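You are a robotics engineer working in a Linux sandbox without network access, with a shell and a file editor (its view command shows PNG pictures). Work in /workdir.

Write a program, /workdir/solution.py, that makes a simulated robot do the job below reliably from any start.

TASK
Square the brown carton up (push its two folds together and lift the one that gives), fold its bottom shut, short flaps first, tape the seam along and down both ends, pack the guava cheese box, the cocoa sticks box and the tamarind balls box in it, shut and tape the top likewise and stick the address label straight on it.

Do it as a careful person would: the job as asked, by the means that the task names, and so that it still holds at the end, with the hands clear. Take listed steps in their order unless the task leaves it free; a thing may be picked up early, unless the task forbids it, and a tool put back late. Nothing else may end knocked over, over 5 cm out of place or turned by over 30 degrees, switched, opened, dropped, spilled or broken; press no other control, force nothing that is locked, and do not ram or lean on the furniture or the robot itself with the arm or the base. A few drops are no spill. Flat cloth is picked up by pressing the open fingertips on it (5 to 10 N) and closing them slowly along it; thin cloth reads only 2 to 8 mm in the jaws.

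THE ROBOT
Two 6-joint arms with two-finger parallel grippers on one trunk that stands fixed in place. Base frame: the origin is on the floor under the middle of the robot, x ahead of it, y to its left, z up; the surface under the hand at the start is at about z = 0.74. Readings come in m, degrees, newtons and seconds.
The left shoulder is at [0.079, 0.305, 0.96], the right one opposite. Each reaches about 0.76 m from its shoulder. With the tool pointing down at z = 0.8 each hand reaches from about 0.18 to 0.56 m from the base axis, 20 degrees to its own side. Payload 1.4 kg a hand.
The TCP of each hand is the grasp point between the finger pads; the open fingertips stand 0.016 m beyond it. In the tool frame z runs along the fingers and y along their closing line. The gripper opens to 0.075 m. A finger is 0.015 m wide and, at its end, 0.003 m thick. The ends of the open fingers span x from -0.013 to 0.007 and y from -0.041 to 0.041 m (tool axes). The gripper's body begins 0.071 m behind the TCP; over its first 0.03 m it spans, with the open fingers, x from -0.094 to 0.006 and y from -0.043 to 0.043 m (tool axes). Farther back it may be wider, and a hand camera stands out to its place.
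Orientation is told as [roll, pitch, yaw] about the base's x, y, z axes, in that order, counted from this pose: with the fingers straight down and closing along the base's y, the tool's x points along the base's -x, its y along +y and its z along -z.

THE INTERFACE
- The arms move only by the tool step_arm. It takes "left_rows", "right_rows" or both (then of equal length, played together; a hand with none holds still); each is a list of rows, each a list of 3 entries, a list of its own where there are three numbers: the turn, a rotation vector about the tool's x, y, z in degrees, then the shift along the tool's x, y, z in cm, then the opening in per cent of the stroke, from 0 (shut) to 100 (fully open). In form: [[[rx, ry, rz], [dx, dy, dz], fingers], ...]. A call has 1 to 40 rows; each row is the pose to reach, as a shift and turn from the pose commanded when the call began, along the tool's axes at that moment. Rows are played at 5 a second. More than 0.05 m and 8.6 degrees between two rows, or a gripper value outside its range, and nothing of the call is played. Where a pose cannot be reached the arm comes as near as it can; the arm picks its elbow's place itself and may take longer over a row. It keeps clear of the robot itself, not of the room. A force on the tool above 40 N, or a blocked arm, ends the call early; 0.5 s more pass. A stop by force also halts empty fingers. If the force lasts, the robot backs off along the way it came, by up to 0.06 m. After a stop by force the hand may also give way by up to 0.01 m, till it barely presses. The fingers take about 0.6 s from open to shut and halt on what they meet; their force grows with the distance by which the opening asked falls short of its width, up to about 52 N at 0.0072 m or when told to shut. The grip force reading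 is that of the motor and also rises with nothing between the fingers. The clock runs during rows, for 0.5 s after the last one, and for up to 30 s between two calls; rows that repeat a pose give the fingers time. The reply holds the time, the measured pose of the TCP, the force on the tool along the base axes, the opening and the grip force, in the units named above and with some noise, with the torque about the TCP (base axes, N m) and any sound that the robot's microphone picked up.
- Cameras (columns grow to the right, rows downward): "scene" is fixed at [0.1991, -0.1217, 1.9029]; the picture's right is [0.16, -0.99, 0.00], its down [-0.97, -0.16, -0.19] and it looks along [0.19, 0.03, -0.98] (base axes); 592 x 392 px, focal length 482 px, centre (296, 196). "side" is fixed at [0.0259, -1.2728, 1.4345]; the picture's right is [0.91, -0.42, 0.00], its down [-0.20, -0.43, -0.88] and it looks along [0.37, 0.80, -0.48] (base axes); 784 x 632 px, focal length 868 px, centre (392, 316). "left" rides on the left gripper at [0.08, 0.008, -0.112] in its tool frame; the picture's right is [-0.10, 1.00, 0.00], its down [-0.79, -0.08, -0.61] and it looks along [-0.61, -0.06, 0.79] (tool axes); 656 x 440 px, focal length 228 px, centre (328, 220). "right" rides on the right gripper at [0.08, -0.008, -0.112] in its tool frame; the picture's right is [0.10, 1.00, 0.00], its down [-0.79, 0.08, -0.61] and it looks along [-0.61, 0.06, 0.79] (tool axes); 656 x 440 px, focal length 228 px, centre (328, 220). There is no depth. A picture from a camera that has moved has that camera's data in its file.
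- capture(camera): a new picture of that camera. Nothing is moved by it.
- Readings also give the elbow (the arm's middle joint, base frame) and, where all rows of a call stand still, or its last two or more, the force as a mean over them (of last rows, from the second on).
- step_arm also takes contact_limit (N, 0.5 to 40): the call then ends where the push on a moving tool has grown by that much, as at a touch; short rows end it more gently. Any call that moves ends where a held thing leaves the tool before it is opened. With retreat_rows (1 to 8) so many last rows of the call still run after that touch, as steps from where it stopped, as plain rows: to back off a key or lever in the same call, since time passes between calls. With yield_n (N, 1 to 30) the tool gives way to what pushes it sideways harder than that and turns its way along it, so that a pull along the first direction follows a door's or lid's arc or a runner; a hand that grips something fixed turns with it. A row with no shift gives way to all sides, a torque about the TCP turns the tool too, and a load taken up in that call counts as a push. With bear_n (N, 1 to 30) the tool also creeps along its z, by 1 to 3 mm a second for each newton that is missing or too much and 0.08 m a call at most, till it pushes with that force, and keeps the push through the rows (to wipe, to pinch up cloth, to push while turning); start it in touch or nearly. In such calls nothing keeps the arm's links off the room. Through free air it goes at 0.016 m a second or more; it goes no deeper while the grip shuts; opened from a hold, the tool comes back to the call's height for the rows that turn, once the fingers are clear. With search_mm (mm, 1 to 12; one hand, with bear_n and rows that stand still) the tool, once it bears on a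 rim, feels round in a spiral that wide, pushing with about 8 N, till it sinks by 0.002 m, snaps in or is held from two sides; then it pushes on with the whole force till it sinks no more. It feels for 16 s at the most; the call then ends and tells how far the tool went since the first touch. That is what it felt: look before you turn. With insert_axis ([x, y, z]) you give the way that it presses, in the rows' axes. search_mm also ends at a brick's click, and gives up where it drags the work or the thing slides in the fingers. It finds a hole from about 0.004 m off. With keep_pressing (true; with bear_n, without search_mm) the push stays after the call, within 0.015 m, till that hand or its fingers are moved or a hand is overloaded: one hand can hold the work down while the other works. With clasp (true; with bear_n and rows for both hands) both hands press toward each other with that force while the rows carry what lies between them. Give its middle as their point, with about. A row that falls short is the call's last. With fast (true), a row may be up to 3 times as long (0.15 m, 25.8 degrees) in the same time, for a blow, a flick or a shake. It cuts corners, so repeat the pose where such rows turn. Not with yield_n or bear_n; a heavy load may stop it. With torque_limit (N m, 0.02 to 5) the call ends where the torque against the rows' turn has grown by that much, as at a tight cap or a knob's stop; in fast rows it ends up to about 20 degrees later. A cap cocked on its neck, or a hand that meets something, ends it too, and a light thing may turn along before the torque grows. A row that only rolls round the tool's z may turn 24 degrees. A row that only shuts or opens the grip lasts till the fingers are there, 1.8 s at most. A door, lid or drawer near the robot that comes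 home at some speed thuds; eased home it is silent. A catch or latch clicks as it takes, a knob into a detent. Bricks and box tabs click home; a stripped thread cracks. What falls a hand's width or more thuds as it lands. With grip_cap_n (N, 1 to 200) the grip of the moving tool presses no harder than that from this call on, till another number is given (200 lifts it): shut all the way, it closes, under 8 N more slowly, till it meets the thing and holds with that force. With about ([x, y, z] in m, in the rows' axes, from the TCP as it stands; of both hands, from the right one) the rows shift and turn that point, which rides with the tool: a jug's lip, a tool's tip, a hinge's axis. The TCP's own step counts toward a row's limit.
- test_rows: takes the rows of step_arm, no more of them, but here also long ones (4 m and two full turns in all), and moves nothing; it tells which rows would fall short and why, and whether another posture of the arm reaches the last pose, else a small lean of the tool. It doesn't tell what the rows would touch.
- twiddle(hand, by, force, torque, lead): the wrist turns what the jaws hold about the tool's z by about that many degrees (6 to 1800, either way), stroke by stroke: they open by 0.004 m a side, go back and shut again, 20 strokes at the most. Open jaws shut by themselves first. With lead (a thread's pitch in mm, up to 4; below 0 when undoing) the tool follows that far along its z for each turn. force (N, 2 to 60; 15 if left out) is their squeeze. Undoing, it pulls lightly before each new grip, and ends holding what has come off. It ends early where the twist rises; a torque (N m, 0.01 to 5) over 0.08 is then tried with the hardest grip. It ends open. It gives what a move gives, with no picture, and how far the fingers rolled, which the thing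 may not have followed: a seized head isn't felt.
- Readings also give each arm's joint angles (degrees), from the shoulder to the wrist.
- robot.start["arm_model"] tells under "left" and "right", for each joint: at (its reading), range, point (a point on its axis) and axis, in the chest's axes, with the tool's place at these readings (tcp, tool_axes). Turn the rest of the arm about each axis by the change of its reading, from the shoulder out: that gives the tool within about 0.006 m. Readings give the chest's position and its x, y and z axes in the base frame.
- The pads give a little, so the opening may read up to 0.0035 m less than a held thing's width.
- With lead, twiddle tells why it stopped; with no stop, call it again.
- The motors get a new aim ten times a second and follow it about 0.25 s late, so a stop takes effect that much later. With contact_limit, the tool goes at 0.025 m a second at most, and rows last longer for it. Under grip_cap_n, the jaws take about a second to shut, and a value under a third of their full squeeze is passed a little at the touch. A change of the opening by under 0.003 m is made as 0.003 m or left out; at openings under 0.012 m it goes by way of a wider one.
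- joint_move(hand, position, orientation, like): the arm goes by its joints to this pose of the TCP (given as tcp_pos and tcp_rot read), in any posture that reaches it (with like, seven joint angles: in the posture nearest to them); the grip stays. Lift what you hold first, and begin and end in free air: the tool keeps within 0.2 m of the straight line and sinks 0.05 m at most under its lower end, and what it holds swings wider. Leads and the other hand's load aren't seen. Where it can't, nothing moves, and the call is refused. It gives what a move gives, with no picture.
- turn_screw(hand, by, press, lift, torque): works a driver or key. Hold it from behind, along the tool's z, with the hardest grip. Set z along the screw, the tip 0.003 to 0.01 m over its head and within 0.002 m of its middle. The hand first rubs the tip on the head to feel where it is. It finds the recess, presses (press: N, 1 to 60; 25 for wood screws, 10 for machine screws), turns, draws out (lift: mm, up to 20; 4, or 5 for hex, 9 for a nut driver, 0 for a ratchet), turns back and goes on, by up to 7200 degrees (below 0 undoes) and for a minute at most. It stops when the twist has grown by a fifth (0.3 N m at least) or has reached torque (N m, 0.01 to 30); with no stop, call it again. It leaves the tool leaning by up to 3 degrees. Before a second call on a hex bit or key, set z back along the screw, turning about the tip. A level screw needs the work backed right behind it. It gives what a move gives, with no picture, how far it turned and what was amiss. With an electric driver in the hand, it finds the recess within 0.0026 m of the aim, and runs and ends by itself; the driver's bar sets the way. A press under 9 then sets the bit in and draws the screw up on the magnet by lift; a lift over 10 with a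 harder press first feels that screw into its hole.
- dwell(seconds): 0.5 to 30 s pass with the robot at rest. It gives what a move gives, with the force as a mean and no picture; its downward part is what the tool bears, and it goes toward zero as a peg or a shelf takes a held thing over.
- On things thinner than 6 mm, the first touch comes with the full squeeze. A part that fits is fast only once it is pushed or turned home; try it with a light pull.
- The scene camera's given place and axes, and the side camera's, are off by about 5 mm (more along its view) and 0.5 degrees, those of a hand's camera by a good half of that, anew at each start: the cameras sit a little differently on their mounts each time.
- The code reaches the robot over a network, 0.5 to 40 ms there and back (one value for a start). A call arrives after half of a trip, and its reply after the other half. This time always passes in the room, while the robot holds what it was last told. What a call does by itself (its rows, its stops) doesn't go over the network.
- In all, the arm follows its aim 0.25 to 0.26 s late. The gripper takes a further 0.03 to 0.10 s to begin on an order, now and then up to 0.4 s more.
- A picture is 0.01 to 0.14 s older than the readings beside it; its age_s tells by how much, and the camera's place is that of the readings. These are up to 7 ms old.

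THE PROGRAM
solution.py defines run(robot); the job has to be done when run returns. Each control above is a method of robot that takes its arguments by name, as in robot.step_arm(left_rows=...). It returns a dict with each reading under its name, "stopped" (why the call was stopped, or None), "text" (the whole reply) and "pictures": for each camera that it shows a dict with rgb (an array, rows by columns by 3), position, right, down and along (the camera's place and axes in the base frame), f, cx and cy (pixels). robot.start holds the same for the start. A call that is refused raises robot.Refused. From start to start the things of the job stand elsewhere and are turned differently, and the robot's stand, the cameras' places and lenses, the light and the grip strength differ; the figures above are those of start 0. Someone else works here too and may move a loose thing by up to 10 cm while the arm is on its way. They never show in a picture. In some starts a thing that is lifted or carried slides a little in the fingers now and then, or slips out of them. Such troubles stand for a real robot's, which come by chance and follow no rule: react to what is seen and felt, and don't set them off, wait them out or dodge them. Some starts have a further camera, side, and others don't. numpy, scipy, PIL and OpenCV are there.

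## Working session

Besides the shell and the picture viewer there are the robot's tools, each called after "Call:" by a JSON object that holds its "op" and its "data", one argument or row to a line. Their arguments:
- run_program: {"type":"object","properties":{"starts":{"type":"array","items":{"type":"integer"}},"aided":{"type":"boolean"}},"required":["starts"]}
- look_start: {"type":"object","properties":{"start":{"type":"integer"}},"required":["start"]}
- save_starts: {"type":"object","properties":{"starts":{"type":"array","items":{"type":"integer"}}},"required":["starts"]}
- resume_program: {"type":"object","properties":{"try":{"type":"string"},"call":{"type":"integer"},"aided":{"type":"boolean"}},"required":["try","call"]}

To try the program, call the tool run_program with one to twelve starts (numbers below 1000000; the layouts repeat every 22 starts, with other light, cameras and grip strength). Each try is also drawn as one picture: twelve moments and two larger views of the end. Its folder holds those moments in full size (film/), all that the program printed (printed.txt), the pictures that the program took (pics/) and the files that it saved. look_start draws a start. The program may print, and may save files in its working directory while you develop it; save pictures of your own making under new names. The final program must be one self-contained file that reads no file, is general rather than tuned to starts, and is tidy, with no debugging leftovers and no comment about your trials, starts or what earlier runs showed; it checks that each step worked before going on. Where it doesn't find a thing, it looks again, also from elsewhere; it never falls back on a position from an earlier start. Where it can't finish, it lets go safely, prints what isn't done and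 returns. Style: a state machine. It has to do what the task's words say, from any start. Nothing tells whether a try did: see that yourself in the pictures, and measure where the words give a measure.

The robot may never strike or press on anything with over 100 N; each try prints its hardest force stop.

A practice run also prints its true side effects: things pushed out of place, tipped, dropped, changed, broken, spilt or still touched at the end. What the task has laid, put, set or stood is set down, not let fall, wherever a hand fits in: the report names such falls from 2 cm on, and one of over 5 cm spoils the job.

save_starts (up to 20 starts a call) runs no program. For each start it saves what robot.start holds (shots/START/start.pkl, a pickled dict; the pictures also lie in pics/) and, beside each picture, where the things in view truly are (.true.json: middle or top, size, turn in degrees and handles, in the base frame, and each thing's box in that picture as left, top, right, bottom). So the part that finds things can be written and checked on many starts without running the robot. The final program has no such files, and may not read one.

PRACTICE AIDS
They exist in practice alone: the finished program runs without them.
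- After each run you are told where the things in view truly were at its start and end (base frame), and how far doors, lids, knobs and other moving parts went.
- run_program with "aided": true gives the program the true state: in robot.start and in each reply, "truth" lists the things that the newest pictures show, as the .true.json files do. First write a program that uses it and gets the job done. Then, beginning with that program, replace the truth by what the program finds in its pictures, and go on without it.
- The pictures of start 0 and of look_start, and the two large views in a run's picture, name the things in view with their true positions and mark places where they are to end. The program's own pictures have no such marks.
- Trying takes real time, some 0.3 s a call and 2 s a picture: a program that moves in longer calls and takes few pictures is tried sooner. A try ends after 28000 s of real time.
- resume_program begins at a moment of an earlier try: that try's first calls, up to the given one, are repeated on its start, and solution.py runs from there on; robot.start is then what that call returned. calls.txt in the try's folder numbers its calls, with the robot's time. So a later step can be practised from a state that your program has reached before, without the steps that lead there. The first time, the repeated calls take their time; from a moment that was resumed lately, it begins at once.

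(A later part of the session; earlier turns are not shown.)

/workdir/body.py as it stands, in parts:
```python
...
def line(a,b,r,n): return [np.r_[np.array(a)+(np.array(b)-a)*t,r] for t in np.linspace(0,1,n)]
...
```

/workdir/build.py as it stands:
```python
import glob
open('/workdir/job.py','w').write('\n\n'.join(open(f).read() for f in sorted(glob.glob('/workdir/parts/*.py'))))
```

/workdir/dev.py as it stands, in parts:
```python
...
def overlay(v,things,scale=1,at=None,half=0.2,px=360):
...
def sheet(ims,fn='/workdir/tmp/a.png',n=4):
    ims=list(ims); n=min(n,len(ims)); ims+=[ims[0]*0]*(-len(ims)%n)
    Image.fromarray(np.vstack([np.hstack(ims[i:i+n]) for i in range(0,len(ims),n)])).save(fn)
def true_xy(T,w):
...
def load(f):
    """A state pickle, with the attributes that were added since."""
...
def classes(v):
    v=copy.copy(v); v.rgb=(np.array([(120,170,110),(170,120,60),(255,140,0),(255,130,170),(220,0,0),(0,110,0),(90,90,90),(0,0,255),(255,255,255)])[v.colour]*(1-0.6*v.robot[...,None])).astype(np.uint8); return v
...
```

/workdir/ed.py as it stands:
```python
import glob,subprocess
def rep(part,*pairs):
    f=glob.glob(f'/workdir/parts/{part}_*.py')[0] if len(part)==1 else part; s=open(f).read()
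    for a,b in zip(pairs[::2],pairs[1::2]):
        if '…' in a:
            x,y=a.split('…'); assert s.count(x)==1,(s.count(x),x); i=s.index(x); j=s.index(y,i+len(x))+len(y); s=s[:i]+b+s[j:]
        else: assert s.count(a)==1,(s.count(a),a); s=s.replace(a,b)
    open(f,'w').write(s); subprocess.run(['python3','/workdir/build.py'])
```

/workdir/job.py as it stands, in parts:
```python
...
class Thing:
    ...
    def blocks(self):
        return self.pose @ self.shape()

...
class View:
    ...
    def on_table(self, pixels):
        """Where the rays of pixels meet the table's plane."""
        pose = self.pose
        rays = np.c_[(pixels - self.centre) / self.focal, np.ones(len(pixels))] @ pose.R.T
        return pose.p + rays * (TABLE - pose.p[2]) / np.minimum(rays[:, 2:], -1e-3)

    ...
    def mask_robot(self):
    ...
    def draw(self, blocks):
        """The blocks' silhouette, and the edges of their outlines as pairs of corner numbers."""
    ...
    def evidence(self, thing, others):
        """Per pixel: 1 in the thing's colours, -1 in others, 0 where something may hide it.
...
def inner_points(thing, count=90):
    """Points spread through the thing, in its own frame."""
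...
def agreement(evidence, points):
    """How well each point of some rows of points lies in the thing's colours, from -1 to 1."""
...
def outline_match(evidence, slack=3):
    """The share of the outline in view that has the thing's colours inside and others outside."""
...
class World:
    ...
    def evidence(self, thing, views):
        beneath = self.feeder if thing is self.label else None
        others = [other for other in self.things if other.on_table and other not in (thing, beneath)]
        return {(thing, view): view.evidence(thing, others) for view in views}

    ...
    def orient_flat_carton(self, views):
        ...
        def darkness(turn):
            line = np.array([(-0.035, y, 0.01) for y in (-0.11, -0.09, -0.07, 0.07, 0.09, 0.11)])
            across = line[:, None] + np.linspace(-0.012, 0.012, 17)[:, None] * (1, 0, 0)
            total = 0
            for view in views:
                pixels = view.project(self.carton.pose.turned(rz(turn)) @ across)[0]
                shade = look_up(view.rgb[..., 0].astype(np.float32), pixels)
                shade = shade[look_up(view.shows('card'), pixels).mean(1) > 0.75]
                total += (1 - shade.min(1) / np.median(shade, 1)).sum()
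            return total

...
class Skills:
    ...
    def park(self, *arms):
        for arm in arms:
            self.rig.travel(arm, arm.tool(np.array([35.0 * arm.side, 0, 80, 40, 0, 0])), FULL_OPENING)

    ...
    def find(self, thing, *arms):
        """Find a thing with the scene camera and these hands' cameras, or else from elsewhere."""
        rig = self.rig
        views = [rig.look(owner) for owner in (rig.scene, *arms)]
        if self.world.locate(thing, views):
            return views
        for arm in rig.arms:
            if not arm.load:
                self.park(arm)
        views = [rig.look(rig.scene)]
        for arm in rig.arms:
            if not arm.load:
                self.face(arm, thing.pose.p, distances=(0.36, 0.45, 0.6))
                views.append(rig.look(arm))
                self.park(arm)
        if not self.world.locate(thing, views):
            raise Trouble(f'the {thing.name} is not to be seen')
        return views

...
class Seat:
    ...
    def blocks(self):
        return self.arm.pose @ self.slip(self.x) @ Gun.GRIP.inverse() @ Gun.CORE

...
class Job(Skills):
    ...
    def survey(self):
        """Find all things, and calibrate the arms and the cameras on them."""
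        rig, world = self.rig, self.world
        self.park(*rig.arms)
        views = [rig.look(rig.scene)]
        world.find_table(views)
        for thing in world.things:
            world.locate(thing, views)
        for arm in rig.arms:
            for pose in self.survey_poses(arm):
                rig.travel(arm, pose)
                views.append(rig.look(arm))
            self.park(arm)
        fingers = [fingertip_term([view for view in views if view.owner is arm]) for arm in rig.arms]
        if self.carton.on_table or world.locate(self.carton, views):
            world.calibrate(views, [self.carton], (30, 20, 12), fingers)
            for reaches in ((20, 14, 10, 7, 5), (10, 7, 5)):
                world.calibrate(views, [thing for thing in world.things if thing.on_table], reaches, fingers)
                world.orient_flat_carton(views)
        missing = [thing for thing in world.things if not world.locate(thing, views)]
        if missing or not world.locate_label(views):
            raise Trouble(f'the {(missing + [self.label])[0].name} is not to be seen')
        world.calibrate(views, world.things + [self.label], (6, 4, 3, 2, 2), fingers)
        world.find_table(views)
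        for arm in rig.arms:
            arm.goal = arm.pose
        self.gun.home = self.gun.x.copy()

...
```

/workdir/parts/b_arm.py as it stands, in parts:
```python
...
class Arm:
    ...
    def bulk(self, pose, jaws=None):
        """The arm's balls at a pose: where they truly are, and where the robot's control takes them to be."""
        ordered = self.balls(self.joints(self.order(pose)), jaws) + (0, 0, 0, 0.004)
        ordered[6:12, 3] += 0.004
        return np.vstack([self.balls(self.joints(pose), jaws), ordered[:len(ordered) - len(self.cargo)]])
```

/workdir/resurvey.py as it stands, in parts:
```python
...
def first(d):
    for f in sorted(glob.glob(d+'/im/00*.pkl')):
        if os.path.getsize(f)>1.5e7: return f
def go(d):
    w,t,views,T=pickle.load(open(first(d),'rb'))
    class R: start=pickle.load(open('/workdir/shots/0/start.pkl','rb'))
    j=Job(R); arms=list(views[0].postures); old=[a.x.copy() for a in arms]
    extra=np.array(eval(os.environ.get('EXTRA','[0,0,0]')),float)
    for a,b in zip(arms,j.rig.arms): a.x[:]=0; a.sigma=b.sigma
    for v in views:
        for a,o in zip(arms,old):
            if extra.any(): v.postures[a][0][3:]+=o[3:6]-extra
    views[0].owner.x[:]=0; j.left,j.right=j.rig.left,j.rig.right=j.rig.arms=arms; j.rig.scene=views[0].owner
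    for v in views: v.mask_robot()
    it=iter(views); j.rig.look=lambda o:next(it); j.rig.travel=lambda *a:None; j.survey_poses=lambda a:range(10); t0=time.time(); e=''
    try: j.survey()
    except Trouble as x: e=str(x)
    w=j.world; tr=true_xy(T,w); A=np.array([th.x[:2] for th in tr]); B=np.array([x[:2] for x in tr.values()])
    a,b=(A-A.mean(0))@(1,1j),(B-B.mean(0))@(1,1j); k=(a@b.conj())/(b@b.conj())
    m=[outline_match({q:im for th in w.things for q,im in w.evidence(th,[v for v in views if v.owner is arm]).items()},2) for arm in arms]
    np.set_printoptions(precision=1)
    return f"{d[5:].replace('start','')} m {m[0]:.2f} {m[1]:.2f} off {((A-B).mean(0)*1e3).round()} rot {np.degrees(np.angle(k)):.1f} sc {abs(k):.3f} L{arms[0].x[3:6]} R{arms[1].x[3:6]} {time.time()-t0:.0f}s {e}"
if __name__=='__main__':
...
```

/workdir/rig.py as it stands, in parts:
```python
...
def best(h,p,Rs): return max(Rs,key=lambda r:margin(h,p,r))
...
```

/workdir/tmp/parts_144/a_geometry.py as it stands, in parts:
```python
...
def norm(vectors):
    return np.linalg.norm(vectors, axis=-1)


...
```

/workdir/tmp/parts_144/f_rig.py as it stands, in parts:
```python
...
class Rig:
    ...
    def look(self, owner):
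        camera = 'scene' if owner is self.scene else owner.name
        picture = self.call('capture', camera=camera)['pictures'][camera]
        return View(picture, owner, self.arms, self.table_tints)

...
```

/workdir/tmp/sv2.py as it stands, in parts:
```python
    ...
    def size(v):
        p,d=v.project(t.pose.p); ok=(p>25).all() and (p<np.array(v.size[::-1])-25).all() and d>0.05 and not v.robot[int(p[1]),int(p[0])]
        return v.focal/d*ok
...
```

View /workdir/tmp/b.png

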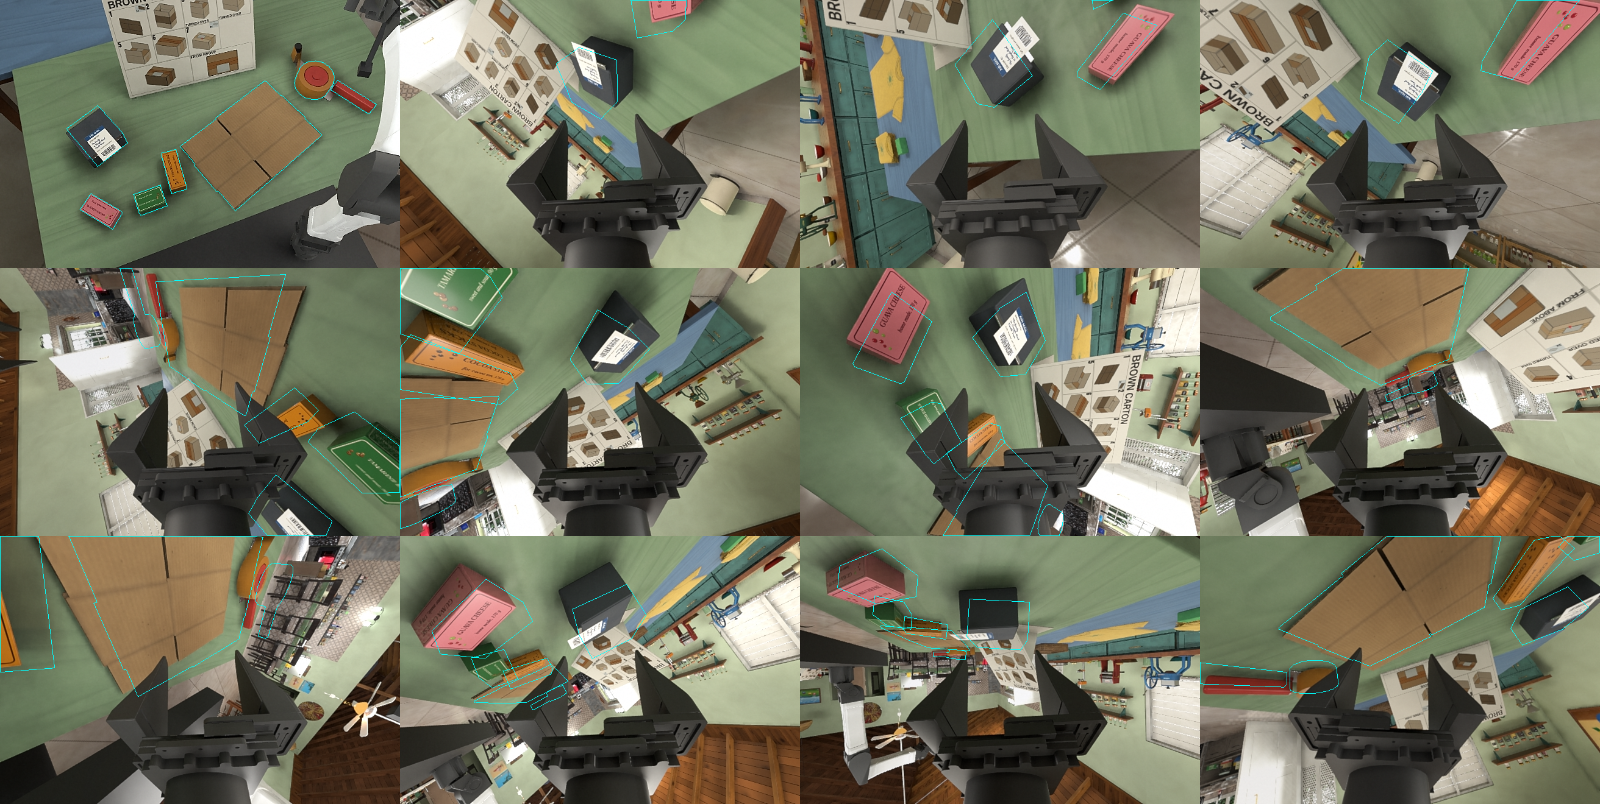

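```bash
cd /workdir; python3 - <<'E'
from ed import rep
rep('e','''    def calibrate(self, views''','''    def guess_wrist(self, arm, views):
        """Of a coarse grid of offsets for the wrist's joints, take those that suit the hand's pictures best."""
        views = [view for view in views if view.owner is arm]
        sights = [(self.evidence(thing, views), thing.pose @ inner_points(thing)[None])
                  for thing in self.things if thing.on_table]

        def suits(offsets):
            arm.x[3:6] = offsets
            return sum(agreement(*sight).mean() for sight in sights) - 0.01 * norm(offsets)

        arm.x[3:6] = max(itertools.product(range(-8, 9, 2), repeat=3), key=suits)

    def calibrate(self, views''')
rep('h','''                views.append(rig.look(arm))
            self.park(arm)
''','''                views.append(rig.look(arm))
            world.guess_wrist(arm, views)
            self.park(arm)
''')
E
grep -n "def norm" -A3 parts/a_geometry.py; sed -n '/def travel/,/def settle/p' parts/f_rig.py; cat parts/f_rig.py | sed -n '1,140p'
```

```text
56:def norm(vectors):
57-    return np.linalg.norm(vectors, axis=-1)
58-
59-
    def travel(self, arm, goal, jaws=None):
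        """Go to a pose by any free way, and set the jaws on the way."""
        jaws = arm.jaws if jaws is None or arm.load else jaws
        if jaws == arm.jaws and np.allclose(arm.joints(goal), arm.joints(arm.goal), atol=0.01):
            return
        way = [arm.tool(q) for q in self.route(arm, arm.joints(goal), jaws)]
        arm.trim = np.zeros(6)
        if jaws != arm.jaws and len(way) > 1:
            self.move(arm, *way[:len(way) // 2], speed=0.2)
            way = way[len(way) // 2:]
        arm.jaws = jaws
        self.move(arm, *way, speed=0.2)
        if not arm.in_step:
            self.get_in_step(arm)

    def get_in_step(self, arm):
        """Rows count from the last command, which a stop leaves unknown: give an absolute one."""
        order = arm.order(arm.goal)
        turn = Rotation.from_matrix(order.R @ TOOL_DOWN).as_euler('xyz', degrees=True)
        try:
            reply = self.call('joint_move', hand=arm.name, position=order.p.tolist(),
                              orientation=turn.tolist(), like=list(arm.angles))
        except Trouble:
            return
        arm.in_step = not reply['stopped']
        arm.sent = order if arm.in_step else arm.reading

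    def room(self, arm, q, obstacles, jaws=None, tip_weight=1):
        """The arm's least distance from the obstacles and from itself."""
        balls = arm.balls(q, jaws)
        outriggers = balls[-len(STALK) - len(arm.cargo):][2:]
        gaps = obstacles.gaps(balls[3:]) * np.where(balls[3:, 3] < 0.0075, tip_weight, 1)
        return min(gaps.min(), ball_gap(outriggers, balls[:13]) + 0.015)

    def ease(self, arm, poses, obstacles, jaws=None):
        """The least margin that the poses leave, in degrees of a joint or in millimetres."""
        margin = math.inf
        for pose in poses:
            margin = min(margin, arm.slack(pose) - 2)
            if margin > 0:
                margin = min(margin, 1000 * self.room(arm, arm.joints(pose), obstacles, jaws, 3))
            if margin <= 0:
                break
        return margin

    def route(self, arm, goal, jaws):
        """Joint angles in small steps to a goal, by the shortest way over a random roadmap."""
        start, other = arm.joints(arm.goal), self.other(arm)
        obstacles, beside = self.world.obstacles(), other.bulk(other.goal)
        levers = np.array([1, 1, 0.8, 0.5, 0.45, 0.35])

        def gaps(q, opening):
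            return np.array([self.room(arm, q, obstacles, opening), ball_gap(arm.balls(q, opening), beside)])

        ends = [(start, arm.jaws, gaps(start, arm.jaws)), (goal, jaws, gaps(goal, jaws))]
        if ends[1][2].min() < -0.01:
            raise Trouble(f'something is in the {arm.name} arm\'s way')

        def free(q):
            distances = [norm((q - end) * levers) for end, _, _ in ends]
            wanted = np.min([gap - 0.002 + 0.001 * far for (_, _, gap), far in zip(ends, distances)], 0)
            return all(gaps(q, ends[np.argmin(distances)][1]) >= np.minimum(wanted, clearance))

        def steps(a, b):
            return np.linspace(a, b, int(norm((b - a) * levers) / 1.5) + 2)[1:]

        def clear(a, b):
            return all(map(free, RANDOM.permutation(steps(a, b))))

        for count, clearance in ((200, 0.025), (300, 0.018), (400, 0.01)):
            if clear(start, goal):
                return steps(start, goal)
            shares = np.clip(RANDOM.uniform(-0.5, 1.5, (3 * count, 1)), 0, 1)
            spread = RANDOM.uniform(3, count / 7, shares.shape) / np.sqrt(levers)
            samples = np.clip(start + shares * (goal - start) + RANDOM.normal(0, spread), arm.LOW + 7, arm.HIGH - 7)
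            nodes = np.array([start, goal, *itertools.islice(filter(free, samples), count)])
            path = nodes[shortest_path(norm((nodes[:, None] - nodes) * levers), lambda a, b: clear(nodes[a], nodes[b]))]
            if len(path):
                return np.vstack([steps(a, b) for a, b in zip(path, path[1:])])
        raise Trouble(f'the {arm.name} arm finds no free way')


def shortest_path(lengths, passable):
    """The nodes on the shortest way from node 0 to node 1, or none."""
    reached, heap = set(), [(0, 0, [0])]
    while heap:
        _, length, path = heapq.heappop(heap)
        here = path[-1]
        if here in reached or (here and not passable(path[-2], here)):
            continue
        if here == 1:
            return path
        reached.add(here)
        for k in set(range(len(lengths))) - reached:
            farther = length + lengths[here, k]
            heapq.heappush(heap, (farther + lengths[k, 1], farther, path + [k]))
    return []


def least(*margins):
    """The least of some margins, given as functions; none is worked out once one has failed."""
    smallest = math.inf
    for margin in margins:
        if smallest > 0:
            smallest = min(smallest, margin())
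    return smallest


def best_of(options, ease, enough=8):
    """The first option with enough ease, or else the easiest that is possible at all; and its ease."""
    best, most = None, 0
    for option in options:
        margin = ease(option)
        if margin > most:
            best, most = option, margin
        if margin >= enough:
            break
    return best, most


def choose(options, ease, what, enough=8):
    best, margin = best_of(options, ease, enough)
    if not margin:
        raise Trouble(f'there is no way to {what}')
    return best
# ------------------------------------------------------------------------------ motion

class Rig:
    """Moves the arms in true coordinates, finds ways round things and takes pictures."""

    def __init__(self, robot, world):
        self.robot, self.world = robot, world
        self.left, self.right = self.arms = Arm('left'), Arm('right')
        self.scene, self.table_tints = Mount(), {}
        self.heard = []
        for arm in self.arms:
            arm.read(robot.start)
            arm.goal = arm.sent = arm.reading

    def other(self, arm):
        return self.right if arm is self.left else self.left

    def call(self, tool, **arguments):
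        try:
            reply = getattr(self.robot, tool)(**arguments)
        except self.robot.Refused as refusal:
            raise Trouble(f'{tool} was refused: {refusal}') from None
        for arm in self.arms:
            arm.read(reply)
        for line in reply['text'].splitlines():
            if line.startswith('heard:'):
                self.heard += line.replace(',', ' ').split()[1:]
        return reply

    def look(self, owner):
        camera = 'scene' if owner is self.scene else owner.name
        picture = self.call('capture', camera=camera)['pictures'][camera]
        return View(picture, owner, self.arms, self.table_tints)

    def play(self, paths, **options):
        """Run paths of one true pose and one opening a row."""
        done = 0
        while done < len(next(iter(paths.values()))):
            rows, last = {}, {}
            for arm, path in paths.items():
                poses, openings = zip(*path[done:done + 40])
                orders = [arm.order(pose) for pose in poses]
                last[arm], arm.jaws = (poses[-1], orders[-1]), openings[-1]
                rows[f'{arm.name}_rows'] = [
                    [arm.sent.turn_to(order).tolist(), (100 * (arm.sent.inverse() @ order.p)).tolist(),
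                     100 * float(jaws) / FULL_OPENING] for order, jaws in zip(orders, openings)]
            reply = self.call('step_arm', **rows, **options)
            stop = reply['stopped'] or ''.join(re.findall(r'.*out of reach.*', reply['text']))
            for arm in paths:
                arm.goal, arm.sent = (arm.pose, arm.reading) if stop else last[arm]
                arm.in_step &= not stop
            for arm in paths:
                if arm.load and (arm.opening < arm.load.thinnest or f'{arm.name} hand): the held thing left' in stop):
                    arm.shed_load()
                    raise Trouble(f'the {arm.name} hand has lost what it held')
            if stop and not self.is_harmless(stop):
                raise Trouble(stop)
            done += int(re.search(r'row (\d+)', stop)[1]) if stop else 40

    def is_harmless(self, stop):
        """Whether a stop only tells that something has left open jaws, or that a row fell a little short."""
        return (any(arm.jaws and f'{arm.name} hand): the held thing left' in stop for arm in self.arms)
                or re.search(r'row \d.*short by 0\.00[0-7] m and [0-2]\.', stop))

    def move_together(self, ways, speed=0.1, jaws=None, **options):
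        """Move along straight lines through poses, as many for each arm; the jaws may change on the way."""
        ways = {arm: [arm.goal] + list(way) for arm, way in ways.items()}
        rows = np.max([[max(5 * norm(b.p - a.p) / speed, norm(a.turn_to(b)) / 6.5, 1e-3)
                        + norm((b.wrench - a.wrench)[:3]) / 2 for a, b in zip(way, way[1:])]
                       for way in ways.values()], 0)
        clock = np.r_[0, np.cumsum(rows)]
        ticks = np.linspace(0, clock[-1], math.ceil(clock[-1]) + 1)
        places = np.interp(ticks, clock, np.arange(len(clock)))
        legs = np.minimum(places.astype(int), len(rows) - 1)
        self.play({arm: list(zip([way[k].toward(way[k + 1], place - k) for k, place in zip(legs, places)],
                                 np.linspace(arm.jaws, arm.jaws if jaws is None else jaws, len(ticks))))
                   for arm, way in ways.items()}, **options)

    def move(self, arm, *way, speed=0.1, **options):
        self.move_together({arm: way}, speed, **options)

    def grip(self, arm, jaws, force=200):
        arm.jaws = jaws
        self.move(arm, arm.goal, grip_cap_n=force)

    def settle(self, *arms):
        """Take up what the soft joints fall short of their aim in free air."""
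        for arm in arms:
            arm.trim = np.clip(arm.trim + arm.joints(arm.goal) - arm.joints(arm.pose), -2.5, 2.5)
        self.move_together({arm: [arm.goal] for arm in arms})

    def shove(self, arm, goal, load):
        """Slide what the fingertips bear on to a goal, pushing harder for as long as they fall short."""
        force = load * (0.4 * unit(goal.p - arm.goal.p) - UP)
        self.move(arm, arm.goal.pressing(force), goal.pressing(force), speed=0.06)
        for _ in range(3):
            short = arm.lag * (1, 1, 0)
            if norm(short) > 0.005:
                force = force + np.clip(220 * short, -4, 4)
                self.move(arm, goal.pressing(force))

    def push_home(self, arm, way):
        """Push along a way against the other hand, harder and harder, till they are as close as their goals."""
        other, force = self.other(arm), 0
        bearing = other.goal.wrench[:3]
        while force < 9 and (short := (arm.lag - other.lag) @ way) > 0.002:
            force += np.clip(150 * short, 0.5, 2.5)
            self.move_together({arm: [arm.goal.pressing(force * way)],
                                other: [other.goal.pressing(bearing - 0.8 * force * way)]})

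    def travel(self, arm, goal, jaws=None):
        """Go to a pose by any free way, and set the jaws on the way."""
        jaws = arm.jaws if jaws is None or arm.load else jaws
        if jaws == arm.jaws and np.allclose(arm.joints(goal), arm.joints(arm.goal), atol=0.01):
            return
        way = [arm.tool(q) for q in self.route(arm, arm.joints(goal), jaws)]
        arm.trim = np.zeros(6)
        if jaws != arm.jaws and len(way) > 1:
            self.move(arm, *way[:len(way) // 2], speed=0.2)
            way = way[len(way) // 2:]
        arm.jaws = jaws
        self.move(arm, *way, speed=0.2)
        if not arm.in_step:
            self.get_in_step(arm)

    def get_in_step(self, arm):
        """Rows count from the last command, which a stop leaves unknown: give an absolute one."""
        order = arm.order(arm.goal)
        turn = Rotation.from_matrix(order.R @ TOOL_DOWN).as_euler('xyz', degrees=True)
        try:
            reply = self.call('joint_move', hand=arm.name, position=order.p.tolist(),
                              orientation=turn.tolist(), like=list(arm.angles))
        except Trouble:
            return
        arm.in_step = not reply['stopped']
        arm.sent = order if arm.in_step else arm.reading

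    def room(self, arm, q, obstacles, jaws=None, tip_weight=1):
        """The arm's least distance from the obstacles and from itself."""
        balls = arm.balls(q, jaws)
```

```bash
cd /workdir; python3 - <<'E'
from ed import rep
rep('h','''            world.guess_wrist(arm, views)
''','',
'''            world.calibrate(views, [self.carton], (30, 20, 12), fingers)
''','''            for arm in rig.arms:
                world.guess_wrist(arm, views)
''',
'''        for arm in rig.arms:
            arm.goal = arm.pose
        self.gun.home''','''        self.gun.home''')
rep('e','''        for view in views:
            view.mask_robot()
''','''        for view in views:
            view.mask_robot()
        for arm in views[0].postures:
            arm.goal = arm.pose
''')
rep('./resurvey.py','''tr=true_xy(T,w);''','''tr={k:v for k,v in true_xy(T,w).items() if k.on_table};''',
'''{time.time()-t0:.0f}s {e}"''','''{[round(100*outline_match(w.evidence(th,views))) for th in w.things]} {time.time()-t0:.0f}s {e}"''')
E
time OMP_NUM_THREADS=1 OPENBLAS_NUM_THREADS=1 python3 resurvey.py '144_*' 139_74
```

```text
139_74 m 0.61 0.83 off [11. -4.] rot -0.5 sc 0.997 L[-5.   0.1  1.3] R[-1.9 -0.9  2. ] [98, 77, 35, 80, 53, 67] 35s the label feeder is not to be seen
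144_68 m 0.84 0.86 off [ 5. -4.] rot -0.2 sc 1.001 L[-2.1 -0.1 -5.9] R[-1.5  0.1 -3.3] [97, 71, 89, 97, 95, 89] 42s 
144_69 m 0.81 0.86 off [-3.  1.] rot 0.1 sc 1.001 L[ 0.6  1.6 -1.3] R[-0.9  1.2 -3.4] [98, 76, 77, 94, 94, 89] 31s 
144_71 m 0.72 0.84 off [-1.  0.] rot 0.0 sc 0.999 L[ 0.7 -1.1  0.7] R[-0.7  0.3  3.5] [97, 72, 65, 88, 84, 80] 42s 
144_72 m 0.83 0.87 off [10.  3.] rot 0.2 sc 1.001 L[-1.3  0.2  1.9] R[-3.3  0.1 -2.6] [98, 75, 74, 97, 96, 87] 40s 
144_73 m 0.81 0.83 off [ 2. -7.] rot -1.2 sc 0.999 L[-5.3 -1.9  0.5] R[ 2.1 -2.4  4.2] [94, 79, 82, 95, 94, 86] 24s 
144_75 m 0.75 0.86 off [5. 1.] rot -0.3 sc 0.998 L[-1.3  1.5  5.5] R[-2.1 -3.3 -0.4] [97, 78, 76, 90, 90, 69] 34s 
144_78 m 0.80 0.83 off [0. 1.] rot 0.0 sc 1.001 L[-1.4  2.3  2.1] R[ 1.6  0.7 -4. ] [94, 78, 77, 93, 91, 84] 16s 
144_79 m 0.76 0.82 off [ 8. -1.] rot -0.1 sc 1.002 L[-2.9 -1.4  2.9] R[-3.2 -1.1  3.6] [93, 77, 82, 87, 89, 81] 42s 
144_82 m 0.86 0.85 off [ 4. -1.] rot -0.4 sc 1.001 L[-3.9 -2.2  4. ] R[1.1 2.7 0.9] [99, 76, 86, 86, 93, 82] 33s 
144_83 m 0.82 0.89 off [ 7. -0.] rot -0.3 sc 1.002 L[-5.   0.3 -2.4] R[0.1 1.6 0.7] [98, 79, 79, 85, 92, 79] 16s 
144_87 m 0.74 0.86 off [-7.  1.] rot -0.2 sc 1.001 L[ 1.3 -1.1  5.2] R[ 0.5 -1.9  0.3] [97, 73, 83, 78, 86, 92] 31s 
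144_98 m 0.80 0.84 off [-10.  -2.] rot -0.2 sc 0.998 L[ 1.3 -0.5 -0.3] R[ 3.3 -0.2  1. ] [96, 74, 84, 95, 90, 84] 30s 
real	3m32.896s
user	6m50.447s
sys	0m2.402s
```

```bash
cd /workdir; cat > _t.py <<'E'
from dev import *
from resurvey import first
d='runs/'+sys.argv[1].replace('_','_start')
w,t,views,T=pickle.load(open(first(d),'rb'))
print(t.name,[ (th.name,th.x[:3]) for th in w.things])
print([round(outline_match(w.evidence(w.feeder,[v])),2) for v in views])
vs=views[:8]
sheet([cv2.resize(overlay(u,w.things),(400,268)) for v in vs for u in (v,classes(v))],n=4)
E
python3 _t.py 139_74; head -8 runs/139_start74/log.txt
```

```text
tamarind balls box [('brown carton', array([ 0.548, -0.124,  6.517])), ('tape gun', array([ 0.536, -0.427,  8.622])), ('label feeder', array([ 0.586,  0.205, -3.126])), ('guava cheese box', array([ 0.428,  0.225, 12.797])), ('cocoa sticks box', array([  0.433,   0.348, -32.213])), ('tamarind balls box', array([ 0.472,  0.121, 88.764]))]
[np.float64(0.71), np.float64(0.0), np.float64(0.0), np.float64(0.0), np.float64(0.0), np.float64(0.01), np.float64(0.0), np.float64(0.22), np.float64(0.62), np.float64(0.4), np.float64(0.81), np.float64(0.0), np.float64(0.0), np.float64(0.0), np.float64(0.0), np.float64(0.57), np.float64(0.29), np.float64(0.63), np.float64(0.14), np.float64(0.77), np.float64(0.71)]
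[0] t=0 survey the table
  [47] label LOST 0.35 [0.586 0.205] -3.1 | 
   TROUBLE: the label feeder is not to be seen ['survey:1766']
  [51] peek trouble mid None yaw 7.0 wall nan botLFRB nan nan nan nan top nan nan nan nan l err [ 5.  4. 21.] F [-0.  0. -1.] r err [ 2. -4.  6.] F [ 3. -4.  5.]
While trying to survey the table: the label feeder is not to be seen.
[51] t=83 survey the table
    tape(6,-2,-0.7) addr(10,-3,-0.9) brow(9,-4,-0.6) guav(12,-2,-0.4) coco(11,-4,-0.6) tama(13,-3,0.1)
[94] t=181 lay out the work
```

View /workdir/tmp/a.png

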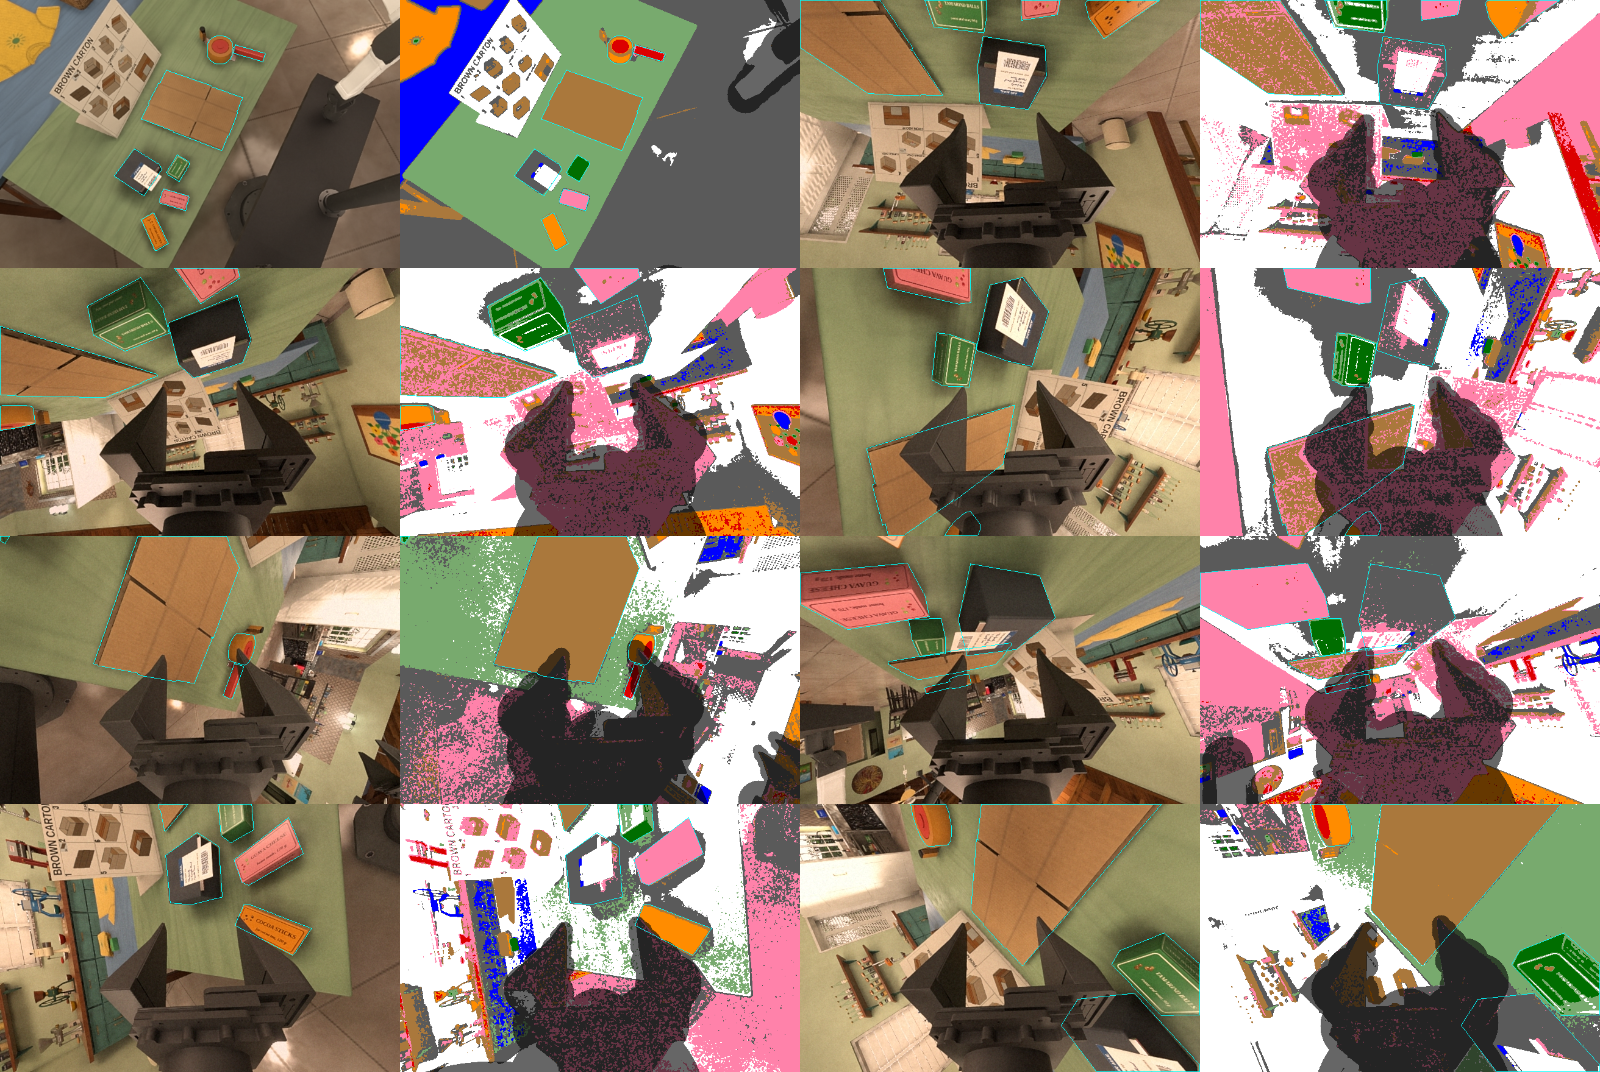

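```bash
cd /workdir; ls shots | wc -l; cat > _t.py <<'E'
from dev import *
from resurvey import first
seen=set(); out=[]
for d in sorted(glob.glob('runs/1[0-4]?_start*'))[::-1]:
    s=d.split('start')[1]
    if s in seen or not os.path.exists(d+'/log.txt') or not open(d+'/log.txt').readline().startswith('[0] t=0 survey'): continue
    f=first(d)
    if not f: continue
    try: w,t,views,T=pickle.load(open(f,'rb'))
    except Exception as e: continue
    seen.add(s); row=[]
    for owner in (views[0].owner,*views[0].postures):
        tab=[];card=[];rob=[]
        for v in views:
            if v.owner is not owner: continue
            logs=np.log(cv2.GaussianBlur(v.rgb.astype(np.float32),(0,0),0.7)+4); tint=logs[...,[0,2,1]]-logs[...,1:2]*(1,1,0)
            r,c=np.mgrid[:v.size[0]:4,:v.size[1]:4].reshape(2,-1); sp=v.on_table(np.c_[c,r])
            hid=v.robot|cv2.dilate(v.draw(np.concatenate([th.bulk() for th in w.things]+[[w.leaflet]]))[0],np.ones((9,9)))
            m=(np.abs(sp[:,:2]-(0.45,-0.2))<(0.14,0.45)).all(1)&(hid[r,c]==0)
            tab.append(tint[r,c][m]); card.append(tint[r,c][(v.draw(w.carton.blocks())[0]*(1-v.robot))[r,c]>0])
            rob.append(tint[r,c][(v.robot[r,c]>0)&(tint[r,c][:,2]<4.4)])
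        row.append(np.r_[np.median(np.vstack(tab),0),np.median(np.vstack(card),0)[:2],np.median(np.vstack(rob),0)[:2]])
    out.append((int(s),row))
pickle.dump(out,open('tmp/tints.pkl','wb'))
A=np.array([r for s,r in out]).reshape(-1,7); print(len(out))
np.set_printoptions(precision=2)
for n,x in(('table u',A[:,0]),('table v',A[:,1]),('table sum',A[:,0]+A[:,1]),('card u',A[:,3]),('card sum',A[:,3]+A[:,4]),('rob u',A[:,5]),('rob sum',A[:,5]+A[:,6]),('table u+.6v',A[:,0]+.6*A[:,1]),('card',A[:,3]+.6*A[:,4]),('rob',A[:,5]+.6*A[:,6])): print(n,np.nanpercentile(x,[0,5,25,50,75,95,100]))
im=np.full((500,500,3),255,np.uint8)
for a in A:
    for (u,v),c in((a[:2],(0,160,0)),(a[3:5],(170,100,30)),(a[5:7],(60,60,60))):
        if u==u: cv2.circle(im,(int(200+400*u),int(150-400*v)),3,c,-1)
cv2.line(im,(200,0),(200,500),(200,200,200));cv2.line(im,(0,150),(500,150),(200,200,200)); sheet([im])
E
time python3 _t.py 2>&1 | grep -v Warn | tail -14
```

```text
42
  return _methods._mean(a, axis=axis, dtype=dtype,
  ret = um.true_divide(
67
table u [-0.23 -0.17 -0.13 -0.1  -0.08 -0.05  0.03]
table v [-0.39 -0.32 -0.28 -0.26 -0.23 -0.18 -0.13]
table sum [-0.44 -0.41 -0.38 -0.36 -0.34 -0.31 -0.28]
card u [0.12 0.18 0.22 0.25 0.27 0.31 0.38]
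card sum [-0.19 -0.17 -0.15 -0.13 -0.11 -0.09 -0.07]
rob u [-0.1  -0.03  0.01  0.03  0.06  0.1   0.2 ]
rob sum [-0.11 -0.09 -0.05 -0.04 -0.02  0.02  0.06]
table u+.6v [-0.33 -0.3  -0.27 -0.26 -0.24 -0.22 -0.2 ]
card [-0.05 -0.02  0.    0.02  0.04  0.06  0.08]
rob [-0.08 -0.05 -0.03 -0.01  0.01  0.03  0.07]
real	0m17.669s
user	0m13.227s
sys	0m1.592s
```

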